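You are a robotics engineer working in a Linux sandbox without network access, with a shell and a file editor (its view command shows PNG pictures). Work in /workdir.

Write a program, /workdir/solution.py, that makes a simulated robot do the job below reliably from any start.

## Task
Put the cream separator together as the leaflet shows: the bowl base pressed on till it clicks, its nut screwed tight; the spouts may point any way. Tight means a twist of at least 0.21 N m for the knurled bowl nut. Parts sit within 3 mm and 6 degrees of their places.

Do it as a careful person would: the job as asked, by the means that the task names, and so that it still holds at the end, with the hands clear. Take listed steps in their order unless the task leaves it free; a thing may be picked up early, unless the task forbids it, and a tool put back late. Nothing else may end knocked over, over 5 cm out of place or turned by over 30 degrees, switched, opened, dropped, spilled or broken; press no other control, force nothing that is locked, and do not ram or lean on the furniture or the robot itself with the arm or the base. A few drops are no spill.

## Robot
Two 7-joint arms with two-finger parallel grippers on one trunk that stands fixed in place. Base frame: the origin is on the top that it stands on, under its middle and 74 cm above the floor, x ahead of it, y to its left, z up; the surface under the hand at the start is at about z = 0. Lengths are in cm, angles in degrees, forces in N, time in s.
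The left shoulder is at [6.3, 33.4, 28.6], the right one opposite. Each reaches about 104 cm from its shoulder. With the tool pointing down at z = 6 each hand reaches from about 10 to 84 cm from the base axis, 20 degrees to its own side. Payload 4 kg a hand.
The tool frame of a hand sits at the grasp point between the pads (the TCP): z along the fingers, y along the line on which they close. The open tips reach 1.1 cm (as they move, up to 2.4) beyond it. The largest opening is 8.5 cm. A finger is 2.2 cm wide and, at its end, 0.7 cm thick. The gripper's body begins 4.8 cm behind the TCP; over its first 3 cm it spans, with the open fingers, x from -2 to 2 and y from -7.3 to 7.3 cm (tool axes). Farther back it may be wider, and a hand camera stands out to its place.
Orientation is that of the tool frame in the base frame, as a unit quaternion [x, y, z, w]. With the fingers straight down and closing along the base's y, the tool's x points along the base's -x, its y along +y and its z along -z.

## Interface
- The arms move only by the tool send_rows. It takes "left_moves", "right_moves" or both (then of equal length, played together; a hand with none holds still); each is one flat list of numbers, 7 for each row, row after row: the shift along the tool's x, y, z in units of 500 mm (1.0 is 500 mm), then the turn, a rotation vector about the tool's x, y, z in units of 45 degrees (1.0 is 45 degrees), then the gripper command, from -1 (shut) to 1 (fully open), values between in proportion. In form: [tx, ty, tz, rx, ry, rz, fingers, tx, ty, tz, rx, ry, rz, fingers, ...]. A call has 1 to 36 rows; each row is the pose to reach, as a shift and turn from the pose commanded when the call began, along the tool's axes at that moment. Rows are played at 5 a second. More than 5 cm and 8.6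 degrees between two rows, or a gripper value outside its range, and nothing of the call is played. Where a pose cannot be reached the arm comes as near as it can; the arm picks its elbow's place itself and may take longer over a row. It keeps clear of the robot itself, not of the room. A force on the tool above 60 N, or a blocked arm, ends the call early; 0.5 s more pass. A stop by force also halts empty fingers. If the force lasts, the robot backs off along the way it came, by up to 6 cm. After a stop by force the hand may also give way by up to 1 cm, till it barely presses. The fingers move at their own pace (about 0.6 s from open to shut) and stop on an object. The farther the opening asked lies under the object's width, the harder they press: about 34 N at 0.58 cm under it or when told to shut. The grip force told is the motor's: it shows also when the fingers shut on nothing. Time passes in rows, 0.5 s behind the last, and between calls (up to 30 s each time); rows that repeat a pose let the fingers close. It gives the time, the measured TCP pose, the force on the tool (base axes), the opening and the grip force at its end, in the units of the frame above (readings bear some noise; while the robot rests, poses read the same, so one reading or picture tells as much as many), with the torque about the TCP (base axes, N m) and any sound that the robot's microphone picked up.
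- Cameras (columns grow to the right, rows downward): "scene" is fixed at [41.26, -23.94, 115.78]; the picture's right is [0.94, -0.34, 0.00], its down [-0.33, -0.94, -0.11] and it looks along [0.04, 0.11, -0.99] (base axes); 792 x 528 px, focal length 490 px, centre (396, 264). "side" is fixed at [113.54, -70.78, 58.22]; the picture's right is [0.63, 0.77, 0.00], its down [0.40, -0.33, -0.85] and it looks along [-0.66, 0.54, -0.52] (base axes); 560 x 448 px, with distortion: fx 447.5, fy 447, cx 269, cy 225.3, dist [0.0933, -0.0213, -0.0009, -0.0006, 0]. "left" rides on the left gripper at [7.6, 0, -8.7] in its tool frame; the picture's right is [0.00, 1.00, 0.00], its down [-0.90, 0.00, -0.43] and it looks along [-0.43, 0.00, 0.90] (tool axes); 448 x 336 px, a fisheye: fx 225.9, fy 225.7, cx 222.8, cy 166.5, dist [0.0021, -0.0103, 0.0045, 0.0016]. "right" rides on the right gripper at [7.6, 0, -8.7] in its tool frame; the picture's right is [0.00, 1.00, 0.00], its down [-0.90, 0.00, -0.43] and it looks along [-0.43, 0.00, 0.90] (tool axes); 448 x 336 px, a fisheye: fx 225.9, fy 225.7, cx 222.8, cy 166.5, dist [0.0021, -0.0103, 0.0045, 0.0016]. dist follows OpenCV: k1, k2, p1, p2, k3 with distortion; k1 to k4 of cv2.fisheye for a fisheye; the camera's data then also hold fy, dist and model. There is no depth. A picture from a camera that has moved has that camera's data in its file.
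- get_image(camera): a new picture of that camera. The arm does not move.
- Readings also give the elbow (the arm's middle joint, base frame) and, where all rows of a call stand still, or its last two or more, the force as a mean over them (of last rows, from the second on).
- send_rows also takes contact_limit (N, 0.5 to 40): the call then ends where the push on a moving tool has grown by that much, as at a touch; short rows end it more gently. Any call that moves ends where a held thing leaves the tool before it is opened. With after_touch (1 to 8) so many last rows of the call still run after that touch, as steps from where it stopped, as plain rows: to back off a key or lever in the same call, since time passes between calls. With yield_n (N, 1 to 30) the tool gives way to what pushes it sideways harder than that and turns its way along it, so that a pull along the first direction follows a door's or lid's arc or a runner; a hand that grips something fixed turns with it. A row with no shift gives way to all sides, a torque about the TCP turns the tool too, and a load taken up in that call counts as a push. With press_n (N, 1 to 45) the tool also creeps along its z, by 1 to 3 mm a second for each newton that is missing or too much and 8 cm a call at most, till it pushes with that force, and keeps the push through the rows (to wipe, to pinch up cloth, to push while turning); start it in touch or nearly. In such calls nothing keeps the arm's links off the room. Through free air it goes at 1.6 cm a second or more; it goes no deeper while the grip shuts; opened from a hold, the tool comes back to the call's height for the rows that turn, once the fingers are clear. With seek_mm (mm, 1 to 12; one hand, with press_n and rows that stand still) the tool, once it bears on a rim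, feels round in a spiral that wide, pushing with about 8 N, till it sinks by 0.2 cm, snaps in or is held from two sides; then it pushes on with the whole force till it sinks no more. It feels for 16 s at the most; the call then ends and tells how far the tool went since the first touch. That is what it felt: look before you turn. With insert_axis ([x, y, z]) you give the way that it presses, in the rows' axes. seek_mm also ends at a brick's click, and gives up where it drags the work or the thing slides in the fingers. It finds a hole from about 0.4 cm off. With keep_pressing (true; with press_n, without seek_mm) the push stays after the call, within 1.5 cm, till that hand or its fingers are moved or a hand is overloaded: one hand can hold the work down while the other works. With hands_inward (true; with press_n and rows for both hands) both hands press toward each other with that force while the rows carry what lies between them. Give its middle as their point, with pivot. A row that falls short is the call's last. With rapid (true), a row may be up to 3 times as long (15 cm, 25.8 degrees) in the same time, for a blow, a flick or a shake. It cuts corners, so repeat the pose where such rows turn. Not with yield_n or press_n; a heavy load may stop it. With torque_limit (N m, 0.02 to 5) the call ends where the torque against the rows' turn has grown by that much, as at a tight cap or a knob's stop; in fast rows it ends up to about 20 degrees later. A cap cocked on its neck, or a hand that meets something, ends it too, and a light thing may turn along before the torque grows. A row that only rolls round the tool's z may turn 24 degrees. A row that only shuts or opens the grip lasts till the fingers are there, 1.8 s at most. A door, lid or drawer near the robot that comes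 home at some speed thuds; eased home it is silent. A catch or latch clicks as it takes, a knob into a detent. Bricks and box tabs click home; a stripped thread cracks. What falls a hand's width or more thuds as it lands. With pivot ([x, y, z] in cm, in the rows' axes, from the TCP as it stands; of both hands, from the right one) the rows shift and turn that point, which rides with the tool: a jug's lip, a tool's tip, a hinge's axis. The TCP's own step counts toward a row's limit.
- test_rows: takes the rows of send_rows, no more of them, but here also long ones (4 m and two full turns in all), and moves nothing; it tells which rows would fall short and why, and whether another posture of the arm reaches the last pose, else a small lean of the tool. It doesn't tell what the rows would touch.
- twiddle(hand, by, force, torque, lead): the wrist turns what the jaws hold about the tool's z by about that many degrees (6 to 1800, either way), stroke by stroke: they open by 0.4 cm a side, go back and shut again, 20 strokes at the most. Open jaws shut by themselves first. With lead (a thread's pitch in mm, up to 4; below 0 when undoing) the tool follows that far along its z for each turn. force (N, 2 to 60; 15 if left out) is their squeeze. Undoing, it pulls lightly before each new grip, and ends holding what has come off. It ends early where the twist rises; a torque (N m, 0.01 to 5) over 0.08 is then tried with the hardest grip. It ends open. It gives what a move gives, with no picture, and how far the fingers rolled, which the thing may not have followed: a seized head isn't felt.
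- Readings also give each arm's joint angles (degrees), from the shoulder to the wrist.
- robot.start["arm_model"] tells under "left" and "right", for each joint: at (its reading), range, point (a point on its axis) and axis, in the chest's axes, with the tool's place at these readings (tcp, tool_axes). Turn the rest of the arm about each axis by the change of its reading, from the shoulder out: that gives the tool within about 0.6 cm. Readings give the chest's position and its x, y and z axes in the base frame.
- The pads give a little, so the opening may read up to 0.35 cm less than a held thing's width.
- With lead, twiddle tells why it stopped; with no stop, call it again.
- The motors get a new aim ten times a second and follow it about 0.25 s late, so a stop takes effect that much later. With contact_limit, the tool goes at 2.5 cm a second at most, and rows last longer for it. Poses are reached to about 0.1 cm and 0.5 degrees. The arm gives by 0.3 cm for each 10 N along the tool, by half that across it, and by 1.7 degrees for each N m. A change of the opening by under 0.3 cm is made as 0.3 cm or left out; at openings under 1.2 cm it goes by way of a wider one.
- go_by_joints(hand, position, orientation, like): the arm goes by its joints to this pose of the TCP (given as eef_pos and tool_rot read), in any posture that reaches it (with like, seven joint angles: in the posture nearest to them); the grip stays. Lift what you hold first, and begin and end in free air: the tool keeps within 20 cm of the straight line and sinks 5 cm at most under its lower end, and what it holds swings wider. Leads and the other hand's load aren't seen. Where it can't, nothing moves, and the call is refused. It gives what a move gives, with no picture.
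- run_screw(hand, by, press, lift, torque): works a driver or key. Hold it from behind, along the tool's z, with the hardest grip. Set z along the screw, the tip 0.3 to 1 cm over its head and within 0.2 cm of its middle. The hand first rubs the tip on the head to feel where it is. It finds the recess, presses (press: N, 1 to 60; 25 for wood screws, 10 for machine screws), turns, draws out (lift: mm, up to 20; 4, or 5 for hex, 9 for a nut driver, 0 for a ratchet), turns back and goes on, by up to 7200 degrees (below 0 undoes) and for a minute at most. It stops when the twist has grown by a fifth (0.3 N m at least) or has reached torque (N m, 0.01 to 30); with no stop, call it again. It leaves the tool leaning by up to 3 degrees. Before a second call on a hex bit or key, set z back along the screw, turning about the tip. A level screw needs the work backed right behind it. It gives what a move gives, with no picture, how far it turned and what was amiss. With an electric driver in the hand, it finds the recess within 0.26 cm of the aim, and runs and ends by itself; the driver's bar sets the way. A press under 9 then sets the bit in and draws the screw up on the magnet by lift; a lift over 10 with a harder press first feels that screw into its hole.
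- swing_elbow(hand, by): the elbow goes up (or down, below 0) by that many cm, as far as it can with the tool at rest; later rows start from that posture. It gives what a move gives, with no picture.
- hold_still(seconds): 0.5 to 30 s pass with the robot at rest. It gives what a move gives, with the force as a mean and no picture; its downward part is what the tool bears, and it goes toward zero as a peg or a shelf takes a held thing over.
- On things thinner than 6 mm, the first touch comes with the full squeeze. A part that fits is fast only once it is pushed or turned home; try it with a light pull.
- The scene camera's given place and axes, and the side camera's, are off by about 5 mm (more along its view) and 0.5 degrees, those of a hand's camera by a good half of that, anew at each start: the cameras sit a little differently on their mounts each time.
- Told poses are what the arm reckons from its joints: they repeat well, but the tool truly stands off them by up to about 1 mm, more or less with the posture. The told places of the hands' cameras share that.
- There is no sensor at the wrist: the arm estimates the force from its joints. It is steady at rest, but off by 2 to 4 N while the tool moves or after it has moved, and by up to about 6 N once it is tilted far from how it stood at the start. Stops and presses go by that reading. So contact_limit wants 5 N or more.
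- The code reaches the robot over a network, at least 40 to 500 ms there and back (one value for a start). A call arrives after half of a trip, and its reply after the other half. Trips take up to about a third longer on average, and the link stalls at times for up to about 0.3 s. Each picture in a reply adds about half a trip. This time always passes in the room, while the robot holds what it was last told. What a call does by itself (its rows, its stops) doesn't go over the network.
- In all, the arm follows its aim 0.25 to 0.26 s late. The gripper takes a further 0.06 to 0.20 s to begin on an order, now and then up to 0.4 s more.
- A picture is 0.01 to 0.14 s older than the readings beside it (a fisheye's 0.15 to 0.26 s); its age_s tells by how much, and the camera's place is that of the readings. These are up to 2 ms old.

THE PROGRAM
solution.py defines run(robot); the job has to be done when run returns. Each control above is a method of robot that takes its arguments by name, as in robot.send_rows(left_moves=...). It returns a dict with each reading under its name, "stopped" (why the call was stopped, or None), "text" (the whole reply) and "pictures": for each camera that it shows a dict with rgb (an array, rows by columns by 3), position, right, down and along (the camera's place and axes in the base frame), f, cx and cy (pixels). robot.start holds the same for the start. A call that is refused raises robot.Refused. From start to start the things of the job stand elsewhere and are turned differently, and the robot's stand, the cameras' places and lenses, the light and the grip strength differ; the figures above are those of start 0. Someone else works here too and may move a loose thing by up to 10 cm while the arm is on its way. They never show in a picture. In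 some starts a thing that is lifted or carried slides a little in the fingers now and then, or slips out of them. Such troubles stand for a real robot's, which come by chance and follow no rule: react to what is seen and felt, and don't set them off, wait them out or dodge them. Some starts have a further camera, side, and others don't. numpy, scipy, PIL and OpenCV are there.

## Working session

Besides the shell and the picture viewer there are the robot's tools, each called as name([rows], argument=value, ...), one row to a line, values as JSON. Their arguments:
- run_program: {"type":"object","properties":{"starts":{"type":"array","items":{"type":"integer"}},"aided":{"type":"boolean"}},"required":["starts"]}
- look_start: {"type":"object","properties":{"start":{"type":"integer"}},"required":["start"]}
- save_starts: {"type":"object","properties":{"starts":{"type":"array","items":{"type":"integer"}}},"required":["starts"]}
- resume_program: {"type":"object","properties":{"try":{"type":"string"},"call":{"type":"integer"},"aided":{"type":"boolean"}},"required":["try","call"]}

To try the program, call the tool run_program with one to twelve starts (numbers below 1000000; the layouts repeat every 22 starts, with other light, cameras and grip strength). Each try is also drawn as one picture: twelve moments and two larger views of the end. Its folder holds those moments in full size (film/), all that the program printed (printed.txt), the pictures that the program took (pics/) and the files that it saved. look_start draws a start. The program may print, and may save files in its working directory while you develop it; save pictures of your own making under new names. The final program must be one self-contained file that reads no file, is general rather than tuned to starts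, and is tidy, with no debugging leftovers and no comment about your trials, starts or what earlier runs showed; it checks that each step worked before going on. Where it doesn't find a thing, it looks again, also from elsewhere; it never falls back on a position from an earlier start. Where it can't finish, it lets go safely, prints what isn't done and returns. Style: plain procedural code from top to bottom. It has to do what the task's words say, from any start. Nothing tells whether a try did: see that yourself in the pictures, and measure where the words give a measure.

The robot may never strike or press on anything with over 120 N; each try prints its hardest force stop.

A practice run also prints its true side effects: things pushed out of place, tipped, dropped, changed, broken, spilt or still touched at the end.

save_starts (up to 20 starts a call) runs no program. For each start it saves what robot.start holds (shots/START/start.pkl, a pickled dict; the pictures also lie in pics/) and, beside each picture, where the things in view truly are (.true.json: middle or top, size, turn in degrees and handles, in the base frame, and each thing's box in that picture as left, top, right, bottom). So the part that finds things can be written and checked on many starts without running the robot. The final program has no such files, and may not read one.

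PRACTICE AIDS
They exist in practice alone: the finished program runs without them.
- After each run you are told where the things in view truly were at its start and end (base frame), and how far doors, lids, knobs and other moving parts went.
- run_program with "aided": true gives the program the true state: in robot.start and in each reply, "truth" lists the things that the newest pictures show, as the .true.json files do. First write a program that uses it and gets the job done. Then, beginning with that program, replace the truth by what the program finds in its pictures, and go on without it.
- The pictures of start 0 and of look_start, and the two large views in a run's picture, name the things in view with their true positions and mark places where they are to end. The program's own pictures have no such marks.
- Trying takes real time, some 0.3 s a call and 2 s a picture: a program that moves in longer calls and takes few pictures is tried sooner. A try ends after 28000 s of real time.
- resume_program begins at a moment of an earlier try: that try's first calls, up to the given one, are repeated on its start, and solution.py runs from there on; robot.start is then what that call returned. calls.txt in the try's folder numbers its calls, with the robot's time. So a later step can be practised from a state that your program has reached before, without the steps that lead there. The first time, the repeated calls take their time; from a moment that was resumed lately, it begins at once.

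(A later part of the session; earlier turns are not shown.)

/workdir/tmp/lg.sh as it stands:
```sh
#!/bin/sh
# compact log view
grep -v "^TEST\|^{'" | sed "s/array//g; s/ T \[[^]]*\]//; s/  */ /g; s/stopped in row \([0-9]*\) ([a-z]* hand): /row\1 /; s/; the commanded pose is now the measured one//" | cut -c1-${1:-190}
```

run_program(starts=[12,13,14,15,16,17,18,19,20,21], aided=true)

```text
start 12: the program ran to its end; ended at 940 s after 437 calls; force stops 0; side effects: none; picture: runs/018_start12/film.png
truly, at the start (base frame, cm): bowl distributor middle [43.9, -35.5, 3.0], turned 126.0 degrees; bowl disc middle [75.7, -27.2, 3.5], turned 135.0 degrees; bowl disc middle [70.4, -21.9, 3.5], turned 135.0 degrees; bowl disc middle [65.1, -16.6, 3.5], turned 135.0 degrees; bowl disc middle [59.8, -11.3, 3.5], turned 135.0 degrees; bowl disc middle [70.3, -32.5, 3.5], turned 135.0 degrees; bowl disc middle [65.0, -27.2, 3.5], turned 135.0 degrees; bowl disc middle [59.7, -21.9, 3.5], turned 135.0 degrees; necked disc middle [53.9, -39.2, 1.7], turned 126.0 degrees; bowl hood middle [67.0, -43.7, 3.9], turned 121.0 degrees; skim milk spout middle [42.1, 7.9, 3.7], turned -53.0 degrees; cream spout middle [22.7, 25.5, 2.4], turned -44.0 degrees; float chamber middle [17.0, -7.7, 1.7], turned 122.0 degrees; milk float middle [51.1, -5.8, 1.2], turned 117.0 degrees; milk tank middle [10.2, 13.5, 3.6], turned 139.0 degrees; tap plug middle [54.4, -16.6, 5.1], turned 135.0 degrees
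truly, at the end (base frame, cm): bowl distributor middle [39.7, -9.9, 10.7], turned 164.0 degrees; bowl disc middle [39.7, -10.0, 11.8], turned 170.0 degrees; bowl disc middle [39.7, -10.0, 10.8], turned 170.0 degrees; bowl disc middle [39.7, -10.0, 9.8], turned 170.0 degrees; bowl disc middle [39.6, -10.0, 8.8], turned 173.0 degrees; bowl disc middle [39.7, -10.0, 11.3], turned 171.0 degrees; bowl disc middle [39.7, -10.0, 10.3], turned 170.0 degrees; bowl disc middle [39.7, -10.0, 9.3], turned 168.0 degrees; necked disc middle [39.7, -10.0, 13.0], turned 169.0 degrees; bowl hood middle [39.6, -10.0, 11.6], turned 166.0 degrees; skim milk spout middle [39.8, -13.0, 9.3], turned -88.0 degrees; cream spout middle [39.8, -13.0, 14.8], turned -90.0 degrees; float chamber middle [39.7, -9.9, 18.3], turned 146.0 degrees; milk float middle [39.7, -9.9, 18.7], turned 77.0 degrees; milk tank middle [39.7, -10.0, 23.0], turned 165.0 degrees; tap plug middle [39.7, -10.0, 24.1], turned 151.0 degrees
The separator is put together.

start 13: the program ran to its end; ended at 851 s after 434 calls; force stops 0; side effects: none; picture: runs/018_start13/film.png
truly, at the start (base frame, cm): bowl distributor middle [38.0, -53.7, 3.0], turned 77.0 degrees; bowl disc middle [54.3, -67.8, 3.5], turned 90.0 degrees; bowl disc middle [54.3, -60.3, 3.5], turned 90.0 degrees; bowl disc middle [54.3, -52.8, 3.5], turned 90.0 degrees; bowl disc middle [54.3, -45.3, 3.5], turned 90.0 degrees; bowl disc middle [46.7, -67.8, 3.5], turned 90.0 degrees; bowl disc middle [46.7, -60.3, 3.5], turned 90.0 degrees; bowl disc middle [46.7, -52.8, 3.5], turned 90.0 degrees; necked disc middle [30.9, -63.0, 1.7], turned 53.0 degrees; bowl hood middle [36.7, -76.5, 3.9], turned 113.0 degrees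; skim milk spout middle [54.5, -20.5, 3.7], turned -103.0 degrees; cream spout middle [50.6, 6.3, 2.4], turned -87.0 degrees; float chamber middle [24.4, -17.2, 1.7], turned 99.0 degrees; milk float middle [50.8, -36.7, 1.2], turned 87.0 degrees; milk tank middle [27.1, 3.7, 3.6], turned 86.0 degrees; tap plug middle [46.7, -45.3, 5.1], turned 90.0 degrees
truly, at the end (base frame, cm): bowl distributor middle [41.0, -30.1, 10.7], turned 114.0 degrees; bowl disc middle [40.9, -30.0, 11.8], turned 132.0 degrees; bowl disc middle [40.9, -30.1, 10.8], turned 155.0 degrees; bowl disc middle [40.9, -30.1, 9.8], turned 144.0 degrees; bowl disc middle [40.9, -30.1, 8.8], turned 143.0 degrees; bowl disc middle [40.9, -30.0, 11.3], turned 141.0 degrees; bowl disc middle [40.9, -30.1, 10.3], turned 50.0 degrees; bowl disc middle [40.9, -30.1, 9.3], turned 142.0 degrees; necked disc middle [41.0, -30.0, 13.0], turned 112.0 degrees; bowl hood middle [41.0, -30.1, 11.6], turned 166.0 degrees; skim milk spout middle [38.8, -32.2, 9.3], turned -136.0 degrees; cream spout middle [39.2, -32.5, 14.8], turned -127.0 degrees; float chamber middle [41.0, -30.1, 18.3], turned 48.0 degrees; milk float middle [40.9, -30.0, 18.7], turned 98.0 degrees; milk tank middle [41.0, -30.0, 23.0], turned 29.0 degrees; tap plug middle [41.0, -30.1, 24.1], turned 110.0 degrees
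The separator is put together.

start 14: the program ran to its end; ended at 873 s after 429 calls; force stops 0; side effects: none; picture: runs/018_start14/film.png
truly, at the start (base frame, cm): bowl distributor middle [36.1, -53.0, 3.0], turned 75.0 degrees; bowl disc middle [54.3, -67.8, 3.5], turned 90.0 degrees; bowl disc middle [54.3, -60.3, 3.5], turned 90.0 degrees; bowl disc middle [54.3, -52.8, 3.5], turned 90.0 degrees; bowl disc middle [54.3, -45.3, 3.5], turned 90.0 degrees; bowl disc middle [46.7, -67.8, 3.5], turned 90.0 degrees; bowl disc middle [46.7, -60.3, 3.5], turned 90.0 degrees; bowl disc middle [46.7, -52.8, 3.5], turned 90.0 degrees; necked disc middle [29.9, -62.6, 1.7], turned 64.0 degrees; bowl hood middle [31.6, -72.6, 3.9], turned 113.0 degrees; skim milk spout middle [52.4, -18.7, 3.7], turned -97.0 degrees; cream spout middle [46.1, 7.2, 2.4], turned -82.0 degrees; float chamber middle [36.5, -14.2, 1.7], turned 85.0 degrees; milk float middle [52.8, -33.6, 1.2], turned 72.0 degrees; milk tank middle [25.4, 5.7, 3.6], turned 118.0 degrees; tap plug middle [46.7, -45.3, 5.1], turned 90.0 degrees
truly, at the end (base frame, cm): bowl distributor middle [41.0, -30.0, 10.7], turned 113.0 degrees; bowl disc middle [41.0, -30.0, 11.8], turned 133.0 degrees; bowl disc middle [41.0, -30.0, 10.8], turned 141.0 degrees; bowl disc middle [41.0, -30.0, 9.8], turned 143.0 degrees; bowl disc middle [41.0, -30.0, 8.8], turned 140.0 degrees; bowl disc middle [41.0, -30.0, 11.3], turned 140.0 degrees; bowl disc middle [41.0, -30.0, 10.3], turned 141.0 degrees; bowl disc middle [41.0, -30.0, 9.3], turned 50.0 degrees; necked disc middle [41.0, -30.0, 13.0], turned 120.0 degrees; bowl hood middle [41.0, -30.0, 11.6], turned 175.0 degrees; skim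 milk spout middle [38.6, -31.9, 9.3], turned -142.0 degrees; cream spout middle [38.9, -32.1, 14.8], turned -135.0 degrees; float chamber middle [41.1, -29.9, 18.3], turned 45.0 degrees; milk float middle [41.1, -30.0, 18.7], turned 78.0 degrees; milk tank middle [41.0, -30.0, 23.0], turned 60.0 degrees; tap plug middle [41.0, -30.0, 24.1], turned 111.0 degrees
The separator is put together.

start 15: the program ran to its end; ended at 1172 s after 486 calls; force stops 0; side effects: none; picture: runs/018_start15/film.png
truly, at the start (base frame, cm): bowl distributor middle [34.8, 5.6, 3.0], turned 107.0 degrees; bowl disc middle [54.3, -7.7, 3.5], turned 90.0 degrees; bowl disc middle [54.3, -0.2, 3.5], turned 90.0 degrees; bowl disc middle [54.3, 7.3, 3.5], turned 90.0 degrees; bowl disc middle [54.3, 14.8, 3.5], turned 90.0 degrees; bowl disc middle [46.7, -7.7, 3.5], turned 90.0 degrees; bowl disc middle [46.7, -0.2, 3.5], turned 90.0 degrees; bowl disc middle [46.7, 7.3, 3.5], turned 90.0 degrees; necked disc middle [33.4, -3.4, 1.7], turned 75.0 degrees; bowl hood middle [32.1, -13.2, 3.9], turned 86.0 degrees; skim milk spout middle [52.0, 41.8, 3.7], turned -93.0 degrees; cream spout middle [54.1, 63.4, 2.4], turned -74.0 degrees; float chamber middle [30.1, 40.2, 1.7], turned 59.0 degrees; milk float middle [55.3, 23.1, 1.2], turned 92.0 degrees; milk tank middle [34.1, 69.4, 3.6], turned 102.0 degrees; tap plug middle [46.7, 14.8, 5.1], turned 90.0 degrees
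truly, at the end (base frame, cm): bowl distributor middle [41.0, 30.0, 10.7], turned 145.0 degrees; bowl disc middle [41.0, 29.9, 11.8], turned 130.0 degrees; bowl disc middle [41.0, 29.9, 10.8], turned 130.0 degrees; bowl disc middle [41.0, 29.9, 9.8], turned 130.0 degrees; bowl disc middle [41.0, 29.9, 8.8], turned 130.0 degrees; bowl disc middle [41.0, 29.9, 11.3], turned 130.0 degrees; bowl disc middle [41.0, 29.9, 10.3], turned 130.0 degrees; bowl disc middle [41.0, 29.9, 9.3], turned 125.0 degrees; necked disc middle [41.0, 29.9, 13.0], turned 126.0 degrees; bowl hood middle [41.0, 29.9, 11.6], turned 154.0 degrees; skim milk spout middle [38.5, 28.8, 9.7], turned -147.0 degrees; cream spout middle [39.5, 28.3, 15.3], turned -124.0 degrees; float chamber middle [41.3, 31.3, 18.5], turned 48.0 degrees; milk float middle [41.2, 31.4, 18.9], turned 95.0 degrees; milk tank middle [41.4, 31.7, 23.2], turned 57.0 degrees; tap plug middle [40.9, 30.1, 24.4], turned 110.0 degrees
The separator is put together.

start 16: the program ran to its end; ended at 921 s after 470 calls; force stops 0; side effects: none; picture: runs/018_start16/film.png
truly, at the start (base frame, cm): bowl distributor middle [36.3, -50.2, 3.0], turned 97.0 degrees; bowl disc middle [54.3, -67.8, 3.5], turned 90.0 degrees; bowl disc middle [54.3, -60.3, 3.5], turned 90.0 degrees; bowl disc middle [54.3, -52.8, 3.5], turned 90.0 degrees; bowl disc middle [54.3, -45.3, 3.5], turned 90.0 degrees; bowl disc middle [46.7, -67.8, 3.5], turned 90.0 degrees; bowl disc middle [46.7, -60.3, 3.5], turned 90.0 degrees; bowl disc middle [46.7, -52.8, 3.5], turned 90.0 degrees; necked disc middle [31.5, -64.2, 1.7], turned 78.0 degrees; bowl hood middle [37.1, -73.9, 3.9], turned 101.0 degrees; skim milk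 spout middle [52.4, -17.3, 3.7], turned -94.0 degrees; cream spout middle [44.5, 8.8, 2.4], turned -75.0 degrees; float chamber middle [23.8, -18.1, 1.7], turned 92.0 degrees; milk float middle [55.5, -35.4, 1.2], turned 95.0 degrees; milk tank middle [26.1, 5.5, 3.6], turned 97.0 degrees; tap plug middle [46.7, -45.3, 5.1], turned 90.0 degrees
truly, at the end (base frame, cm): bowl distributor middle [41.0, -30.0, 10.7], turned 133.0 degrees; bowl disc middle [40.9, -30.0, 11.8], turned 141.0 degrees; bowl disc middle [40.9, -30.0, 10.8], turned 140.0 degrees; bowl disc middle [40.9, -30.0, 9.8], turned 121.0 degrees; bowl disc middle [40.9, -30.0, 8.8], turned 143.0 degrees; bowl disc middle [40.9, -30.0, 11.3], turned 141.0 degrees; bowl disc middle [40.9, -30.0, 10.3], turned 139.0 degrees; bowl disc middle [40.9, -30.0, 9.3], turned 143.0 degrees; necked disc middle [40.9, -30.0, 13.0], turned 134.0 degrees; bowl hood middle [40.9, -30.0, 11.6], turned 159.0 degrees; skim milk spout middle [38.9, -32.3, 9.3], turned -132.0 degrees; cream spout middle [41.5, -33.1, 14.8], turned -81.0 degrees; float chamber middle [41.0, -30.0, 18.3], turned 27.0 degrees; milk float middle [41.1, -29.9, 18.7], turned 103.0 degrees; milk tank middle [40.9, -30.0, 23.0], turned 39.0 degrees; tap plug middle [40.9, -30.1, 24.1], turned 103.0 degrees
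The separator is put together.

start 17: the program ran to its end; ended at 1029 s after 498 calls; force stops 1, the hardest at 60 N; side effects: sep disc4 on the floor; picture: runs/018_start17/film.png
truly, at the start (base frame, cm): bowl distributor middle [30.8, -55.8, 3.0], turned 96.0 degrees; bowl disc middle [54.3, -67.8, 3.5], turned 90.0 degrees; bowl disc middle [54.3, -60.3, 3.5], turned 90.0 degrees; bowl disc middle [54.3, -52.8, 3.5], turned 90.0 degrees; bowl disc middle [54.3, -45.3, 3.5], turned 90.0 degrees; bowl disc middle [46.7, -67.8, 3.5], turned 90.0 degrees; bowl disc middle [46.7, -60.3, 3.5], turned 90.0 degrees; bowl disc middle [46.7, -52.8, 3.5], turned 90.0 degrees; necked disc middle [30.0, -64.8, 1.7], turned 80.0 degrees; bowl hood middle [31.5, -74.8, 3.9], turned 67.0 degrees; skim milk spout middle [53.0, -17.7, 3.7], turned -95.0 degrees; cream spout middle [49.1, 8.5, 2.4], turned -73.0 degrees; float chamber middle [24.5, -17.8, 1.7], turned 119.0 degrees; milk float middle [50.3, -37.5, 1.2], turned 91.0 degrees; milk tank middle [25.0, 6.3, 3.6], turned 59.0 degrees; tap plug middle [46.7, -45.3, 5.1], turned 90.0 degrees
truly, at the end (base frame, cm): bowl distributor middle [41.0, -30.0, 10.7], turned 147.0 degrees; bowl disc middle [41.0, -30.0, 11.3], turned 79.0 degrees; bowl disc middle [41.0, -30.0, 10.3], turned 75.0 degrees; bowl disc middle [41.0, -30.0, 9.3], turned 151.0 degrees; bowl disc middle [143.7, -104.8, -73.1], turned -20.0 degrees; bowl disc middle [41.0, -30.0, 10.8], turned 79.0 degrees; bowl disc middle [41.0, -30.0, 9.8], turned -144.0 degrees; bowl disc middle [41.0, -30.0, 8.8], turned -87.0 degrees; necked disc middle [30.0, -64.8, 1.7], turned 80.0 degrees; bowl hood middle [31.5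, -74.8, 3.9], turned 67.0 degrees; skim milk spout middle [53.0, -17.7, 3.7], turned -95.0 degrees; cream spout middle [49.1, 8.5, 2.4], turned -73.0 degrees; float chamber middle [24.5, -17.8, 1.7], turned 119.0 degrees; milk float middle [52.3, -36.9, 1.2], turned 97.0 degrees; milk tank middle [25.0, 6.3, 3.6], turned 59.0 degrees; tap plug middle [46.7, -45.3, 5.1], turned 92.0 degrees
Not done, still to be fitted: necked disc, hood, nut, skim spout, cream spout, float chamber, float, tank, tap plug

start 18: the program ran to its end; ended at 1115 s after 564 calls; force stops 0; side effects: none; picture: runs/018_start18/film.png
truly, at the start (base frame, cm): bowl distributor middle [28.5, -54.7, 3.0], turned 86.0 degrees; bowl disc middle [54.3, -67.8, 3.5], turned 90.0 degrees; bowl disc middle [54.3, -60.3, 3.5], turned 90.0 degrees; bowl disc middle [54.3, -52.8, 3.5], turned 90.0 degrees; bowl disc middle [54.3, -45.3, 3.5], turned 90.0 degrees; bowl disc middle [46.7, -67.8, 3.5], turned 90.0 degrees; bowl disc middle [46.7, -60.3, 3.5], turned 90.0 degrees; bowl disc middle [46.7, -52.8, 3.5], turned 90.0 degrees; necked disc middle [38.3, -64.1, 1.7], turned 86.0 degrees; bowl hood middle [32.3, -76.0, 3.9], turned 72.0 degrees; skim milk spout middle [54.9, -17.8, 3.7], turned -100.0 degrees; cream spout middle [50.2, 7.2, 2.4], turned -98.0 degrees; float chamber middle [25.4, -17.0, 1.7], turned 68.0 degrees; milk float middle [52.2, -35.9, 1.2], turned 108.0 degrees; milk tank middle [30.9, 6.3, 3.6], turned 97.0 degrees; tap plug middle [46.7, -45.3, 5.1], turned 90.0 degrees
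truly, at the end (base frame, cm): bowl distributor middle [41.0, -30.0, 10.7], turned 136.0 degrees; bowl disc middle [41.0, -30.0, 11.8], turned -159.0 degrees; bowl disc middle [41.1, -30.0, 10.8], turned 46.0 degrees; bowl disc middle [41.1, -30.0, 9.8], turned -103.0 degrees; bowl disc middle [41.1, -30.0, 8.8], turned 20.0 degrees; bowl disc middle [41.0, -30.0, 11.3], turned 110.0 degrees; bowl disc middle [41.1, -30.0, 10.3], turned 63.0 degrees; bowl disc middle [41.1, -30.0, 9.3], turned -72.0 degrees; necked disc middle [38.3, -64.1, 1.7], turned 86.0 degrees; bowl hood middle [32.3, -76.0, 3.9], turned 72.0 degrees; skim milk spout middle [54.9, -17.8, 3.7], turned -100.0 degrees; cream spout middle [50.2, 7.2, 2.4], turned -98.0 degrees; float chamber middle [25.4, -17.0, 1.7], turned 68.0 degrees; milk float middle [52.3, -35.8, 1.2], turned 108.0 degrees; milk tank middle [30.9, 6.3, 3.6], turned 97.0 degrees; tap plug middle [46.7, -45.3, 5.1], turned 86.0 degrees
Not done, still to be fitted: necked disc, hood, nut, skim spout, cream spout, float chamber, float, tank, tap plug

start 19: the program ran to its end; ended at 1245 s after 509 calls; force stops 2, the hardest at 79 N; side effects: none; picture: runs/018_start19/film.png
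truly, at the start (base frame, cm): bowl distributor middle [51.2, -33.9, 3.0], turned 126.0 degrees; bowl disc middle [79.2, -30.7, 3.5], turned 135.0 degrees; bowl disc middle [73.9, -25.4, 3.5], turned 135.0 degrees; bowl disc middle [68.6, -20.1, 3.5], turned 135.0 degrees; bowl disc middle [63.3, -14.8, 3.5], turned 135.0 degrees; bowl disc middle [73.9, -36.1, 3.5], turned 135.0 degrees; bowl disc middle [68.6, -30.8, 3.5], turned 135.0 degrees; bowl disc middle [63.3, -25.5, 3.5], turned 135.0 degrees; necked disc middle [55.0, -42.7, 1.7], turned 129.0 degrees; bowl hood middle [69.2, -46.9, 3.9], turned 136.0 degrees; skim milk spout middle [44.3, 2.9, 3.7], turned -58.0 degrees; cream spout middle [27.7, 19.7, 2.4], turned -43.0 degrees; float chamber middle [25.9, -3.8, 1.7], turned 107.0 degrees; milk float middle [54.2, -8.5, 1.2], turned 141.0 degrees; milk tank middle [13.4, 9.4, 3.6], turned 141.0 degrees; tap plug middle [58.0, -20.2, 5.1], turned 135.0 degrees
truly, at the end (base frame, cm): bowl distributor middle [43.2, -13.4, 10.7], turned 161.0 degrees; bowl disc middle [43.2, -13.4, 11.3], turned 171.0 degrees; bowl disc middle [43.2, -13.4, 10.3], turned 162.0 degrees; bowl disc middle [43.2, -13.4, 9.3], turned 104.0 degrees; bowl disc middle [54.8, -13.9, 0.9], turned 112.0 degrees; bowl disc middle [43.2, -13.4, 10.8], turned -163.0 degrees; bowl disc middle [43.2, -13.4, 9.8], turned -40.0 degrees; bowl disc middle [43.2, -13.4, 8.8], turned 179.0 degrees; necked disc middle [55.0, -42.7, 1.7], turned 129.0 degrees; bowl hood middle [69.2, -46.9, 3.9], turned 136.0 degrees; skim milk spout middle [44.3, 2.9, 3.7], turned -58.0 degrees; cream spout middle [27.7, 19.7, 2.4], turned -43.0 degrees; float chamber middle [25.9, -3.8, 1.7], turned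 107.0 degrees; milk float middle [54.2, -8.3, 1.2], turned 140.0 degrees; milk tank middle [13.4, 9.4, 3.6], turned 141.0 degrees; tap plug middle [57.9, -20.2, 5.1], turned 133.0 degrees
Not done, still to be fitted: necked disc, hood, nut, skim spout, cream spout, float chamber, float, tank, tap plug

start 20: the program ran to its end; ended at 1028 s after 501 calls; force stops 0; side effects: sep skim on the floor; picture: runs/018_start20/film.png
truly, at the start (base frame, cm): bowl distributor middle [35.8, -52.7, 3.0], turned 109.0 degrees; bowl disc middle [54.3, -67.8, 3.5], turned 90.0 degrees; bowl disc middle [54.3, -60.3, 3.5], turned 90.0 degrees; bowl disc middle [54.3, -52.8, 3.5], turned 90.0 degrees; bowl disc middle [54.3, -45.3, 3.5], turned 90.0 degrees; bowl disc middle [46.7, -67.8, 3.5], turned 90.0 degrees; bowl disc middle [46.7, -60.3, 3.5], turned 90.0 degrees; bowl disc middle [46.7, -52.8, 3.5], turned 90.0 degrees; necked disc middle [26.5, -54.5, 1.7], turned 100.0 degrees; bowl hood middle [30.2, -73.4, 3.9], turned 81.0 degrees; skim milk spout middle [54.3, -18.8, 3.7], turned -97.0 degrees; cream spout middle [51.1, 7.4, 2.4], turned -52.0 degrees; float chamber middle [28.1, -15.7, 1.7], turned 107.0 degrees; milk float middle [51.6, -33.8, 1.2], turned 91.0 degrees; milk tank middle [28.7, 6.3, 3.6], turned 90.0 degrees; tap plug middle [46.7, -45.3, 5.1], turned 90.0 degrees
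truly, at the end (base frame, cm): bowl distributor middle [41.0, -30.1, 10.7], turned 151.0 degrees; bowl disc middle [41.0, -30.0, 11.8], turned 136.0 degrees; bowl disc middle [41.0, -30.1, 10.8], turned 141.0 degrees; bowl disc middle [41.0, -30.1, 9.8], turned 143.0 degrees; bowl disc middle [41.0, -30.1, 8.8], turned 143.0 degrees; bowl disc middle [41.0, -30.1, 11.3], turned 140.0 degrees; bowl disc middle [41.0, -30.1, 10.3], turned 51.0 degrees; bowl disc middle [41.0, -30.1, 9.3], turned 143.0 degrees; necked disc middle [41.0, -30.0, 13.0], turned 152.0 degrees; bowl hood middle [40.9, -30.0, 11.6], turned 151.0 degrees; skim milk spout middle [45.3, -30.8, -70.3], turned -170.0 degrees; cream spout middle [51.1, 7.4, 2.4], turned -52.0 degrees; float chamber middle [28.1, -15.7, 1.7], turned 107.0 degrees; milk float middle [51.6, -33.8, 1.2], turned 91.0 degrees; milk tank middle [28.7, 6.3, 3.6], turned 90.0 degrees; tap plug middle [46.7, -45.3, 5.1], turned 90.0 degrees
Not done, still to be fitted: skim spout, cream spout, float chamber, float, tank, tap plug

start 21: the program ran to its end; ended at 438 s after 142 calls; force stops 0; side effects: none; picture: runs/018_start21/film.png
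truly, at the start (base frame, cm): bowl distributor middle [35.2, 17.1, 3.0], turned 60.0 degrees; bowl disc middle [54.3, -7.8, 3.5], turned 90.0 degrees; bowl disc middle [54.3, -0.3, 3.5], turned 90.0 degrees; bowl disc middle [54.3, 7.2, 3.5], turned 90.0 degrees; bowl disc middle [54.3, 14.7, 3.5], turned 90.0 degrees; bowl disc middle [46.7, -7.8, 3.5], turned 90.0 degrees; bowl disc middle [46.7, -0.3, 3.5], turned 90.0 degrees; bowl disc middle [46.7, 7.2, 3.5], turned 90.0 degrees; necked disc middle [34.0, -2.7, 1.7], turned 98.0 degrees; bowl hood middle [31.4, -12.9, 3.9], turned 92.0 degrees; skim milk spout middle [53.2, 41.2, 3.7], turned -99.0 degrees; cream spout middle [53.4, 65.5, 2.4], turned -75.0 degrees; float chamber middle [34.4, 45.8, 1.7], turned 113.0 degrees; milk float middle [51.7, 25.1, 1.2], turned 66.0 degrees; milk tank middle [28.3, 65.5, 3.6], turned 67.0 degrees; tap plug middle [46.7, 14.7, 5.1], turned 90.0 degrees
truly, at the end (base frame, cm): bowl distributor middle [35.2, 17.1, 3.0], turned 60.0 degrees; bowl disc middle [54.3, -7.8, 3.5], turned 90.0 degrees; bowl disc middle [54.3, -0.3, 3.5], turned 90.0 degrees; bowl disc middle [54.3, 7.2, 3.5], turned 90.0 degrees; bowl disc middle [54.3, 14.7, 3.5], turned 90.0 degrees; bowl disc middle [46.7, -7.8, 3.5], turned 90.0 degrees; bowl disc middle [46.7, -0.3, 3.5], turned 90.0 degrees; bowl disc middle [46.7, 7.2, 3.5], turned 90.0 degrees; necked disc middle [34.0, -2.7, 1.7], turned 98.0 degrees; bowl hood middle [31.4, -12.9, 3.9], turned 92.0 degrees; skim milk spout middle [53.2, 41.2, 3.7], turned -99.0 degrees; cream spout middle [53.4, 65.5, 2.4], turned -75.0 degrees; float chamber middle [34.4, 45.8, 1.7], turned 113.0 degrees; milk float middle [51.7, 25.1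, 1.2], turned 66.0 degrees; milk tank middle [28.3, 65.5, 3.6], turned 67.0 degrees; tap plug middle [46.7, 14.7, 5.1], turned 90.0 degrees
Not done, still to be fitted: base, distributor, disc, disc, disc, disc, disc, disc, disc, necked disc, hood, nut, skim spout, cream spout, float chamber, float, tank, tap plug
```

```bash
cd /workdir; ls; ls runs | tail -15; wc -l dev/p*.py; grep -v "^  #" runs/018_start15/log.txt | tmp/lg.sh 200 | tail -80
```

```text
dev
old
pics
runs
shots
solution.py
start0
tmp
017_start3
017_start4
017_start5
017_start8
017_start9
018_start12
018_start13
018_start14
018_start15
018_start16
018_start17
018_start18
018_start19
018_start20
018_start21
  153 dev/p1_head.py
  498 dev/p2_vision.py
  268 dev/p3_motion.py
  311 dev/p4_finding.py
  431 dev/p5_job.py
    3 dev/plan.py
 1664 total
plan skim spout left [13.7 0. 1. ] 5.8
spot skim spout [52.39 44.82 0. ] [(([52.34, 44.86, 0. ]), 0.83)]
plan skim spout left [13.76 0. 1. ] 5.8
spot skim spout [52.34 44.86 0. ] [(([52.32, 44.84, 0. ]), 0.77)]
 true in tool skim milk spout [-0.97 8.29 4.1 ] tilt 0 [52.1, 41.8, 3.7]
gripped skim spout [52.32 44.84 0. ] [52.35 44.81 0. ] [0. 0. 1.] 0.77 gap 0.48
 true in tool skim milk spout [-0.92 8.31 4.12] tilt 0 [38.7, 28.1, 23.4]
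steady skim spout [ 0.08 -0.16 -0. ] match 0.76
hold skim spout (([-0. , 5.43, 7.8 ]), ([ 0., 0., -1.])) shift [ 0.04 -0.1 -0. ] turn 0.6 match 0.76
down skim spout 0 False (([41.09, 29.94, 5.62]), ([0., 0., 1.])) rest 5.62
seated skim spout 1 [0.15 0.04 0.06] tilt 0.3 match 0.86
== fit cream spout 0
plan cream spout left [34.87 0. 1. ] 5.9
spot cream spout [53.32 66.46 0. ] [(([53.3, 66.4, 0. ]), 0.87)]
plan cream spout left [34.84 0. 1. ] 5.9
spot cream spout [53.3 66.4 0. ] [(([53.29, 66.42, 0. ]), 0.85)]
 true in tool cream spout [-1.06 8.34 2.21] tilt 0 [54.1, 63.4, 2.4]
gripped cream spout [53.29 66.42 0. ] [53.31 66.35 0. ] [0. 0. 1.] 0.8 gap 0.51
 true in tool cream spout [-1.06 8.29 2.13] tilt 0 [39.8, 27.3, 22.8]
steady cream spout [ 0.05 -0.03 -0.14] match 0.71
hold cream spout (([-0.02, 5.47, 4.62]), ([ 0., -0., -1.])) shift [ 0.04 -0.06 -0.14] turn 0.6 match 0.71
down cream spout 0 False (([41.13, 29.93, 12.38]), ([-0., 0., 1.])) rest 12.42
seated cream spout 1 [0.09 0.09 0.02] tilt 0.1 match 0.82
== fit float chamber 0
plan float chamber left [0.31 0. 1. ] 5.7
spot float chamber [30.25 40.15 0. ] [(([30.19, 40.16, 0. ]), 0.88)]
plan float chamber left [0.36 0. 1. ] 5.7
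spot float chamber [30.19 40.16 0. ] [(([30.18, 40.15, 0. ]), 0.85)]
 true in tool float chamber [0.02 5.38 1.82] tilt 0 [30.2, 40.2, 1.7]
gripped float chamber [30.18 40.15 0. ] [30.23 40.19 0. ] [0. 0. 1.] 0.83 gap 0.38
 true in tool float chamber [0. 5.3 1.81] tilt 0 [41.1, 30.1, 22.1]
steady float chamber [-0.02 -0.04 -0.05] match 0.81
hold float chamber (([0.04, 5.39, 3.52]), ([ 0.01, 0. , -1. ])) shift [-0.01 -0.04 -0.05] turn 0.3 match 0.81
down float chamber 0 False (([41.06, 29.99, 16.64]), ([0., 0., 1.])) rest 16.62
seated float chamber 1 [-0.02 0.03 0.01] tilt 0.2 match 0.85
== fit float 0
plan float left [-12.06 0. 0. ] 5.9
spot float [55.44 22.98 0. ] [(([55.45, 23.01, 0. ]), 0.83)]
plan float left [-12.02 0. 0. ] 5.9
spot float [55.45 23.01 0. ] [(([55.45, 22.99, 0. ]), 0.81)]
 true in tool milk float [-0.21 -0.01 2.74] tilt 0 [55.3, 23.1, 1.2]
gripped float [55.45 22.99 0. ] [55.44 23.04 0. ] [0. 0. 1.] 0.77 gap 1.34
 true in tool milk float [-0.23 0.04 2.82] tilt 0 [40.9, 30.0, 23.1]
steady float [-0.02 0.04 0.09] match 0.68
hold float (([-0.06, 0.02, 3.94]), ([-0., 0., -1.])) shift [-0.02 0.04 0.09] turn 0.0 match 0.68
down float 0 False (([41.13, 29.98, 17.51]), ([-0.01, -0. , 1. ])) rest 17.5
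seated float 1 [ 0. 0.03 -0.09] tilt 1.0 match 0.79
== fit tank 0
plan tank left [51.72 0. 0. ] 5.9
spot tank [34.27 69.26 0. ] [(([34.16, 69.4 , 0. ]), 0.77)]
plan tank left [51.93 0. 0. ] 5.9
spot tank [34.16 69.4 0. ] [(([34.14, 69.36, 0. ]), 0.69)]
 true in tool milk tank [-0.01 -0.01 -0.16] tilt 0 [34.2, 69.4, 3.6]
gripped tank [34.14 69.36 0. ] [34.13 69.39 0. ] [0. 0. 1.] 0.48 gap 2.4
 true in tool milk tank [-0.03 -0.08 -0.11] tilt 1 [41.2, 29.9, 28.1]
steady tank [ 0. 0.09 -0.03] match 0.60
hold tank (([-0.07, -0.08, 3.44]), ([ 0. , 0.01, -1. ])) shift [ 0.02 0.08 -0.03] turn 0.8 match 0.60
down tank 0 False (([41.17, 29.97, 19.45]), ([-0., -0., 1.])) rest 19.42
seated tank 1 [ 0.1 -0.1 0.02] tilt 0.5 match 0.70
== fit tap plug 0
plan tap plug left [-24.75 0. 0. ] 5.9
spot tap plug [46.74 14.78 1.4 ] [(([46.82, 14.69, 1.4 ]), 0.65), (([46.82, 14.69, 1.4 ]), 0.6), (([32.84, 8.34, 1.4 ]), 0.19)]
plan tap plug left [-24.81 0. 0. ] 5.9
spot tap plug [46.82 14.69 1.4 ] [(([46.83, 14.68, 1.4 ]), 0.71)]
 true in tool tap plug [-0.12 0.04 3.92] tilt 0 [46.7, 14.7, 5.1]
gripped tap plug [46.83 14.68 1.4 ] [46.88 14.69 1.4 ] [0. 0. 1.] 0.71 gap 2.21
== fit tap plug 1
likeliest tap plug [(([46.83, 14.83, 1.3 ]), ([-0. , -0.01, 1. ]), 0.66), (([46.83, 14.83, 1.3 ]), ([-0. , -0.01, 1. ]), 0.66), (([46.84, 14.83, 1.3 ]), ([-0. , -0.01, 1. ]), 0.66)]
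plan tap plug left [-24.65 0. 0. ] 5.9
spot tap plug [46.83 14.83 1.4 ] [(([46.85, 14.71, 1.4 ]), 0.65), (([46.85, 14.71, 1.4 ]), 0.6), (([32.86, 8.27, 1.4 ]), 0.17)]
plan tap plug left [-24.77 0. 0. ] 5.9
spot tap plug [46.85 14.71 1.4 ] [(([46.86, 14.73, 1.4 ]), 0.68), (([46.86, 14.73, 1.4 ]), 0.63), (([54.09, 8.99, 1.4 ]), 0.09)]
 true in tool tap plug [-0.21 -0. 3.86] tilt 0 [46.7, 14.8, 5.1]
gripped tap plug [46.86 14.73 1.4 ] [46.9 14.71 1.4 ] [0. 0. 1.] 0.74 gap 2.21
 true in tool tap plug [-0.11 0.05 3.93] tilt 0 [41.0, 30.0, 33.3]
steady tap plug [-0.08 0.04 0.01] match 0.82
hold tap plug (([0.01, 0. , 7.56]), ([-0., -0., -1.])) shift [-0.01 0.03 0.01] turn 0.6 match 0.82
down tap plug 0 False (([41.08, 29.91, 20.76]), ([0. , 0.01, 1. ])) rest 20.4
seated tap plug 1 [-0.05 0.02 0.42] tilt 0.5 match 0.50
END tap plug 18 cpu 129 rss 339
```

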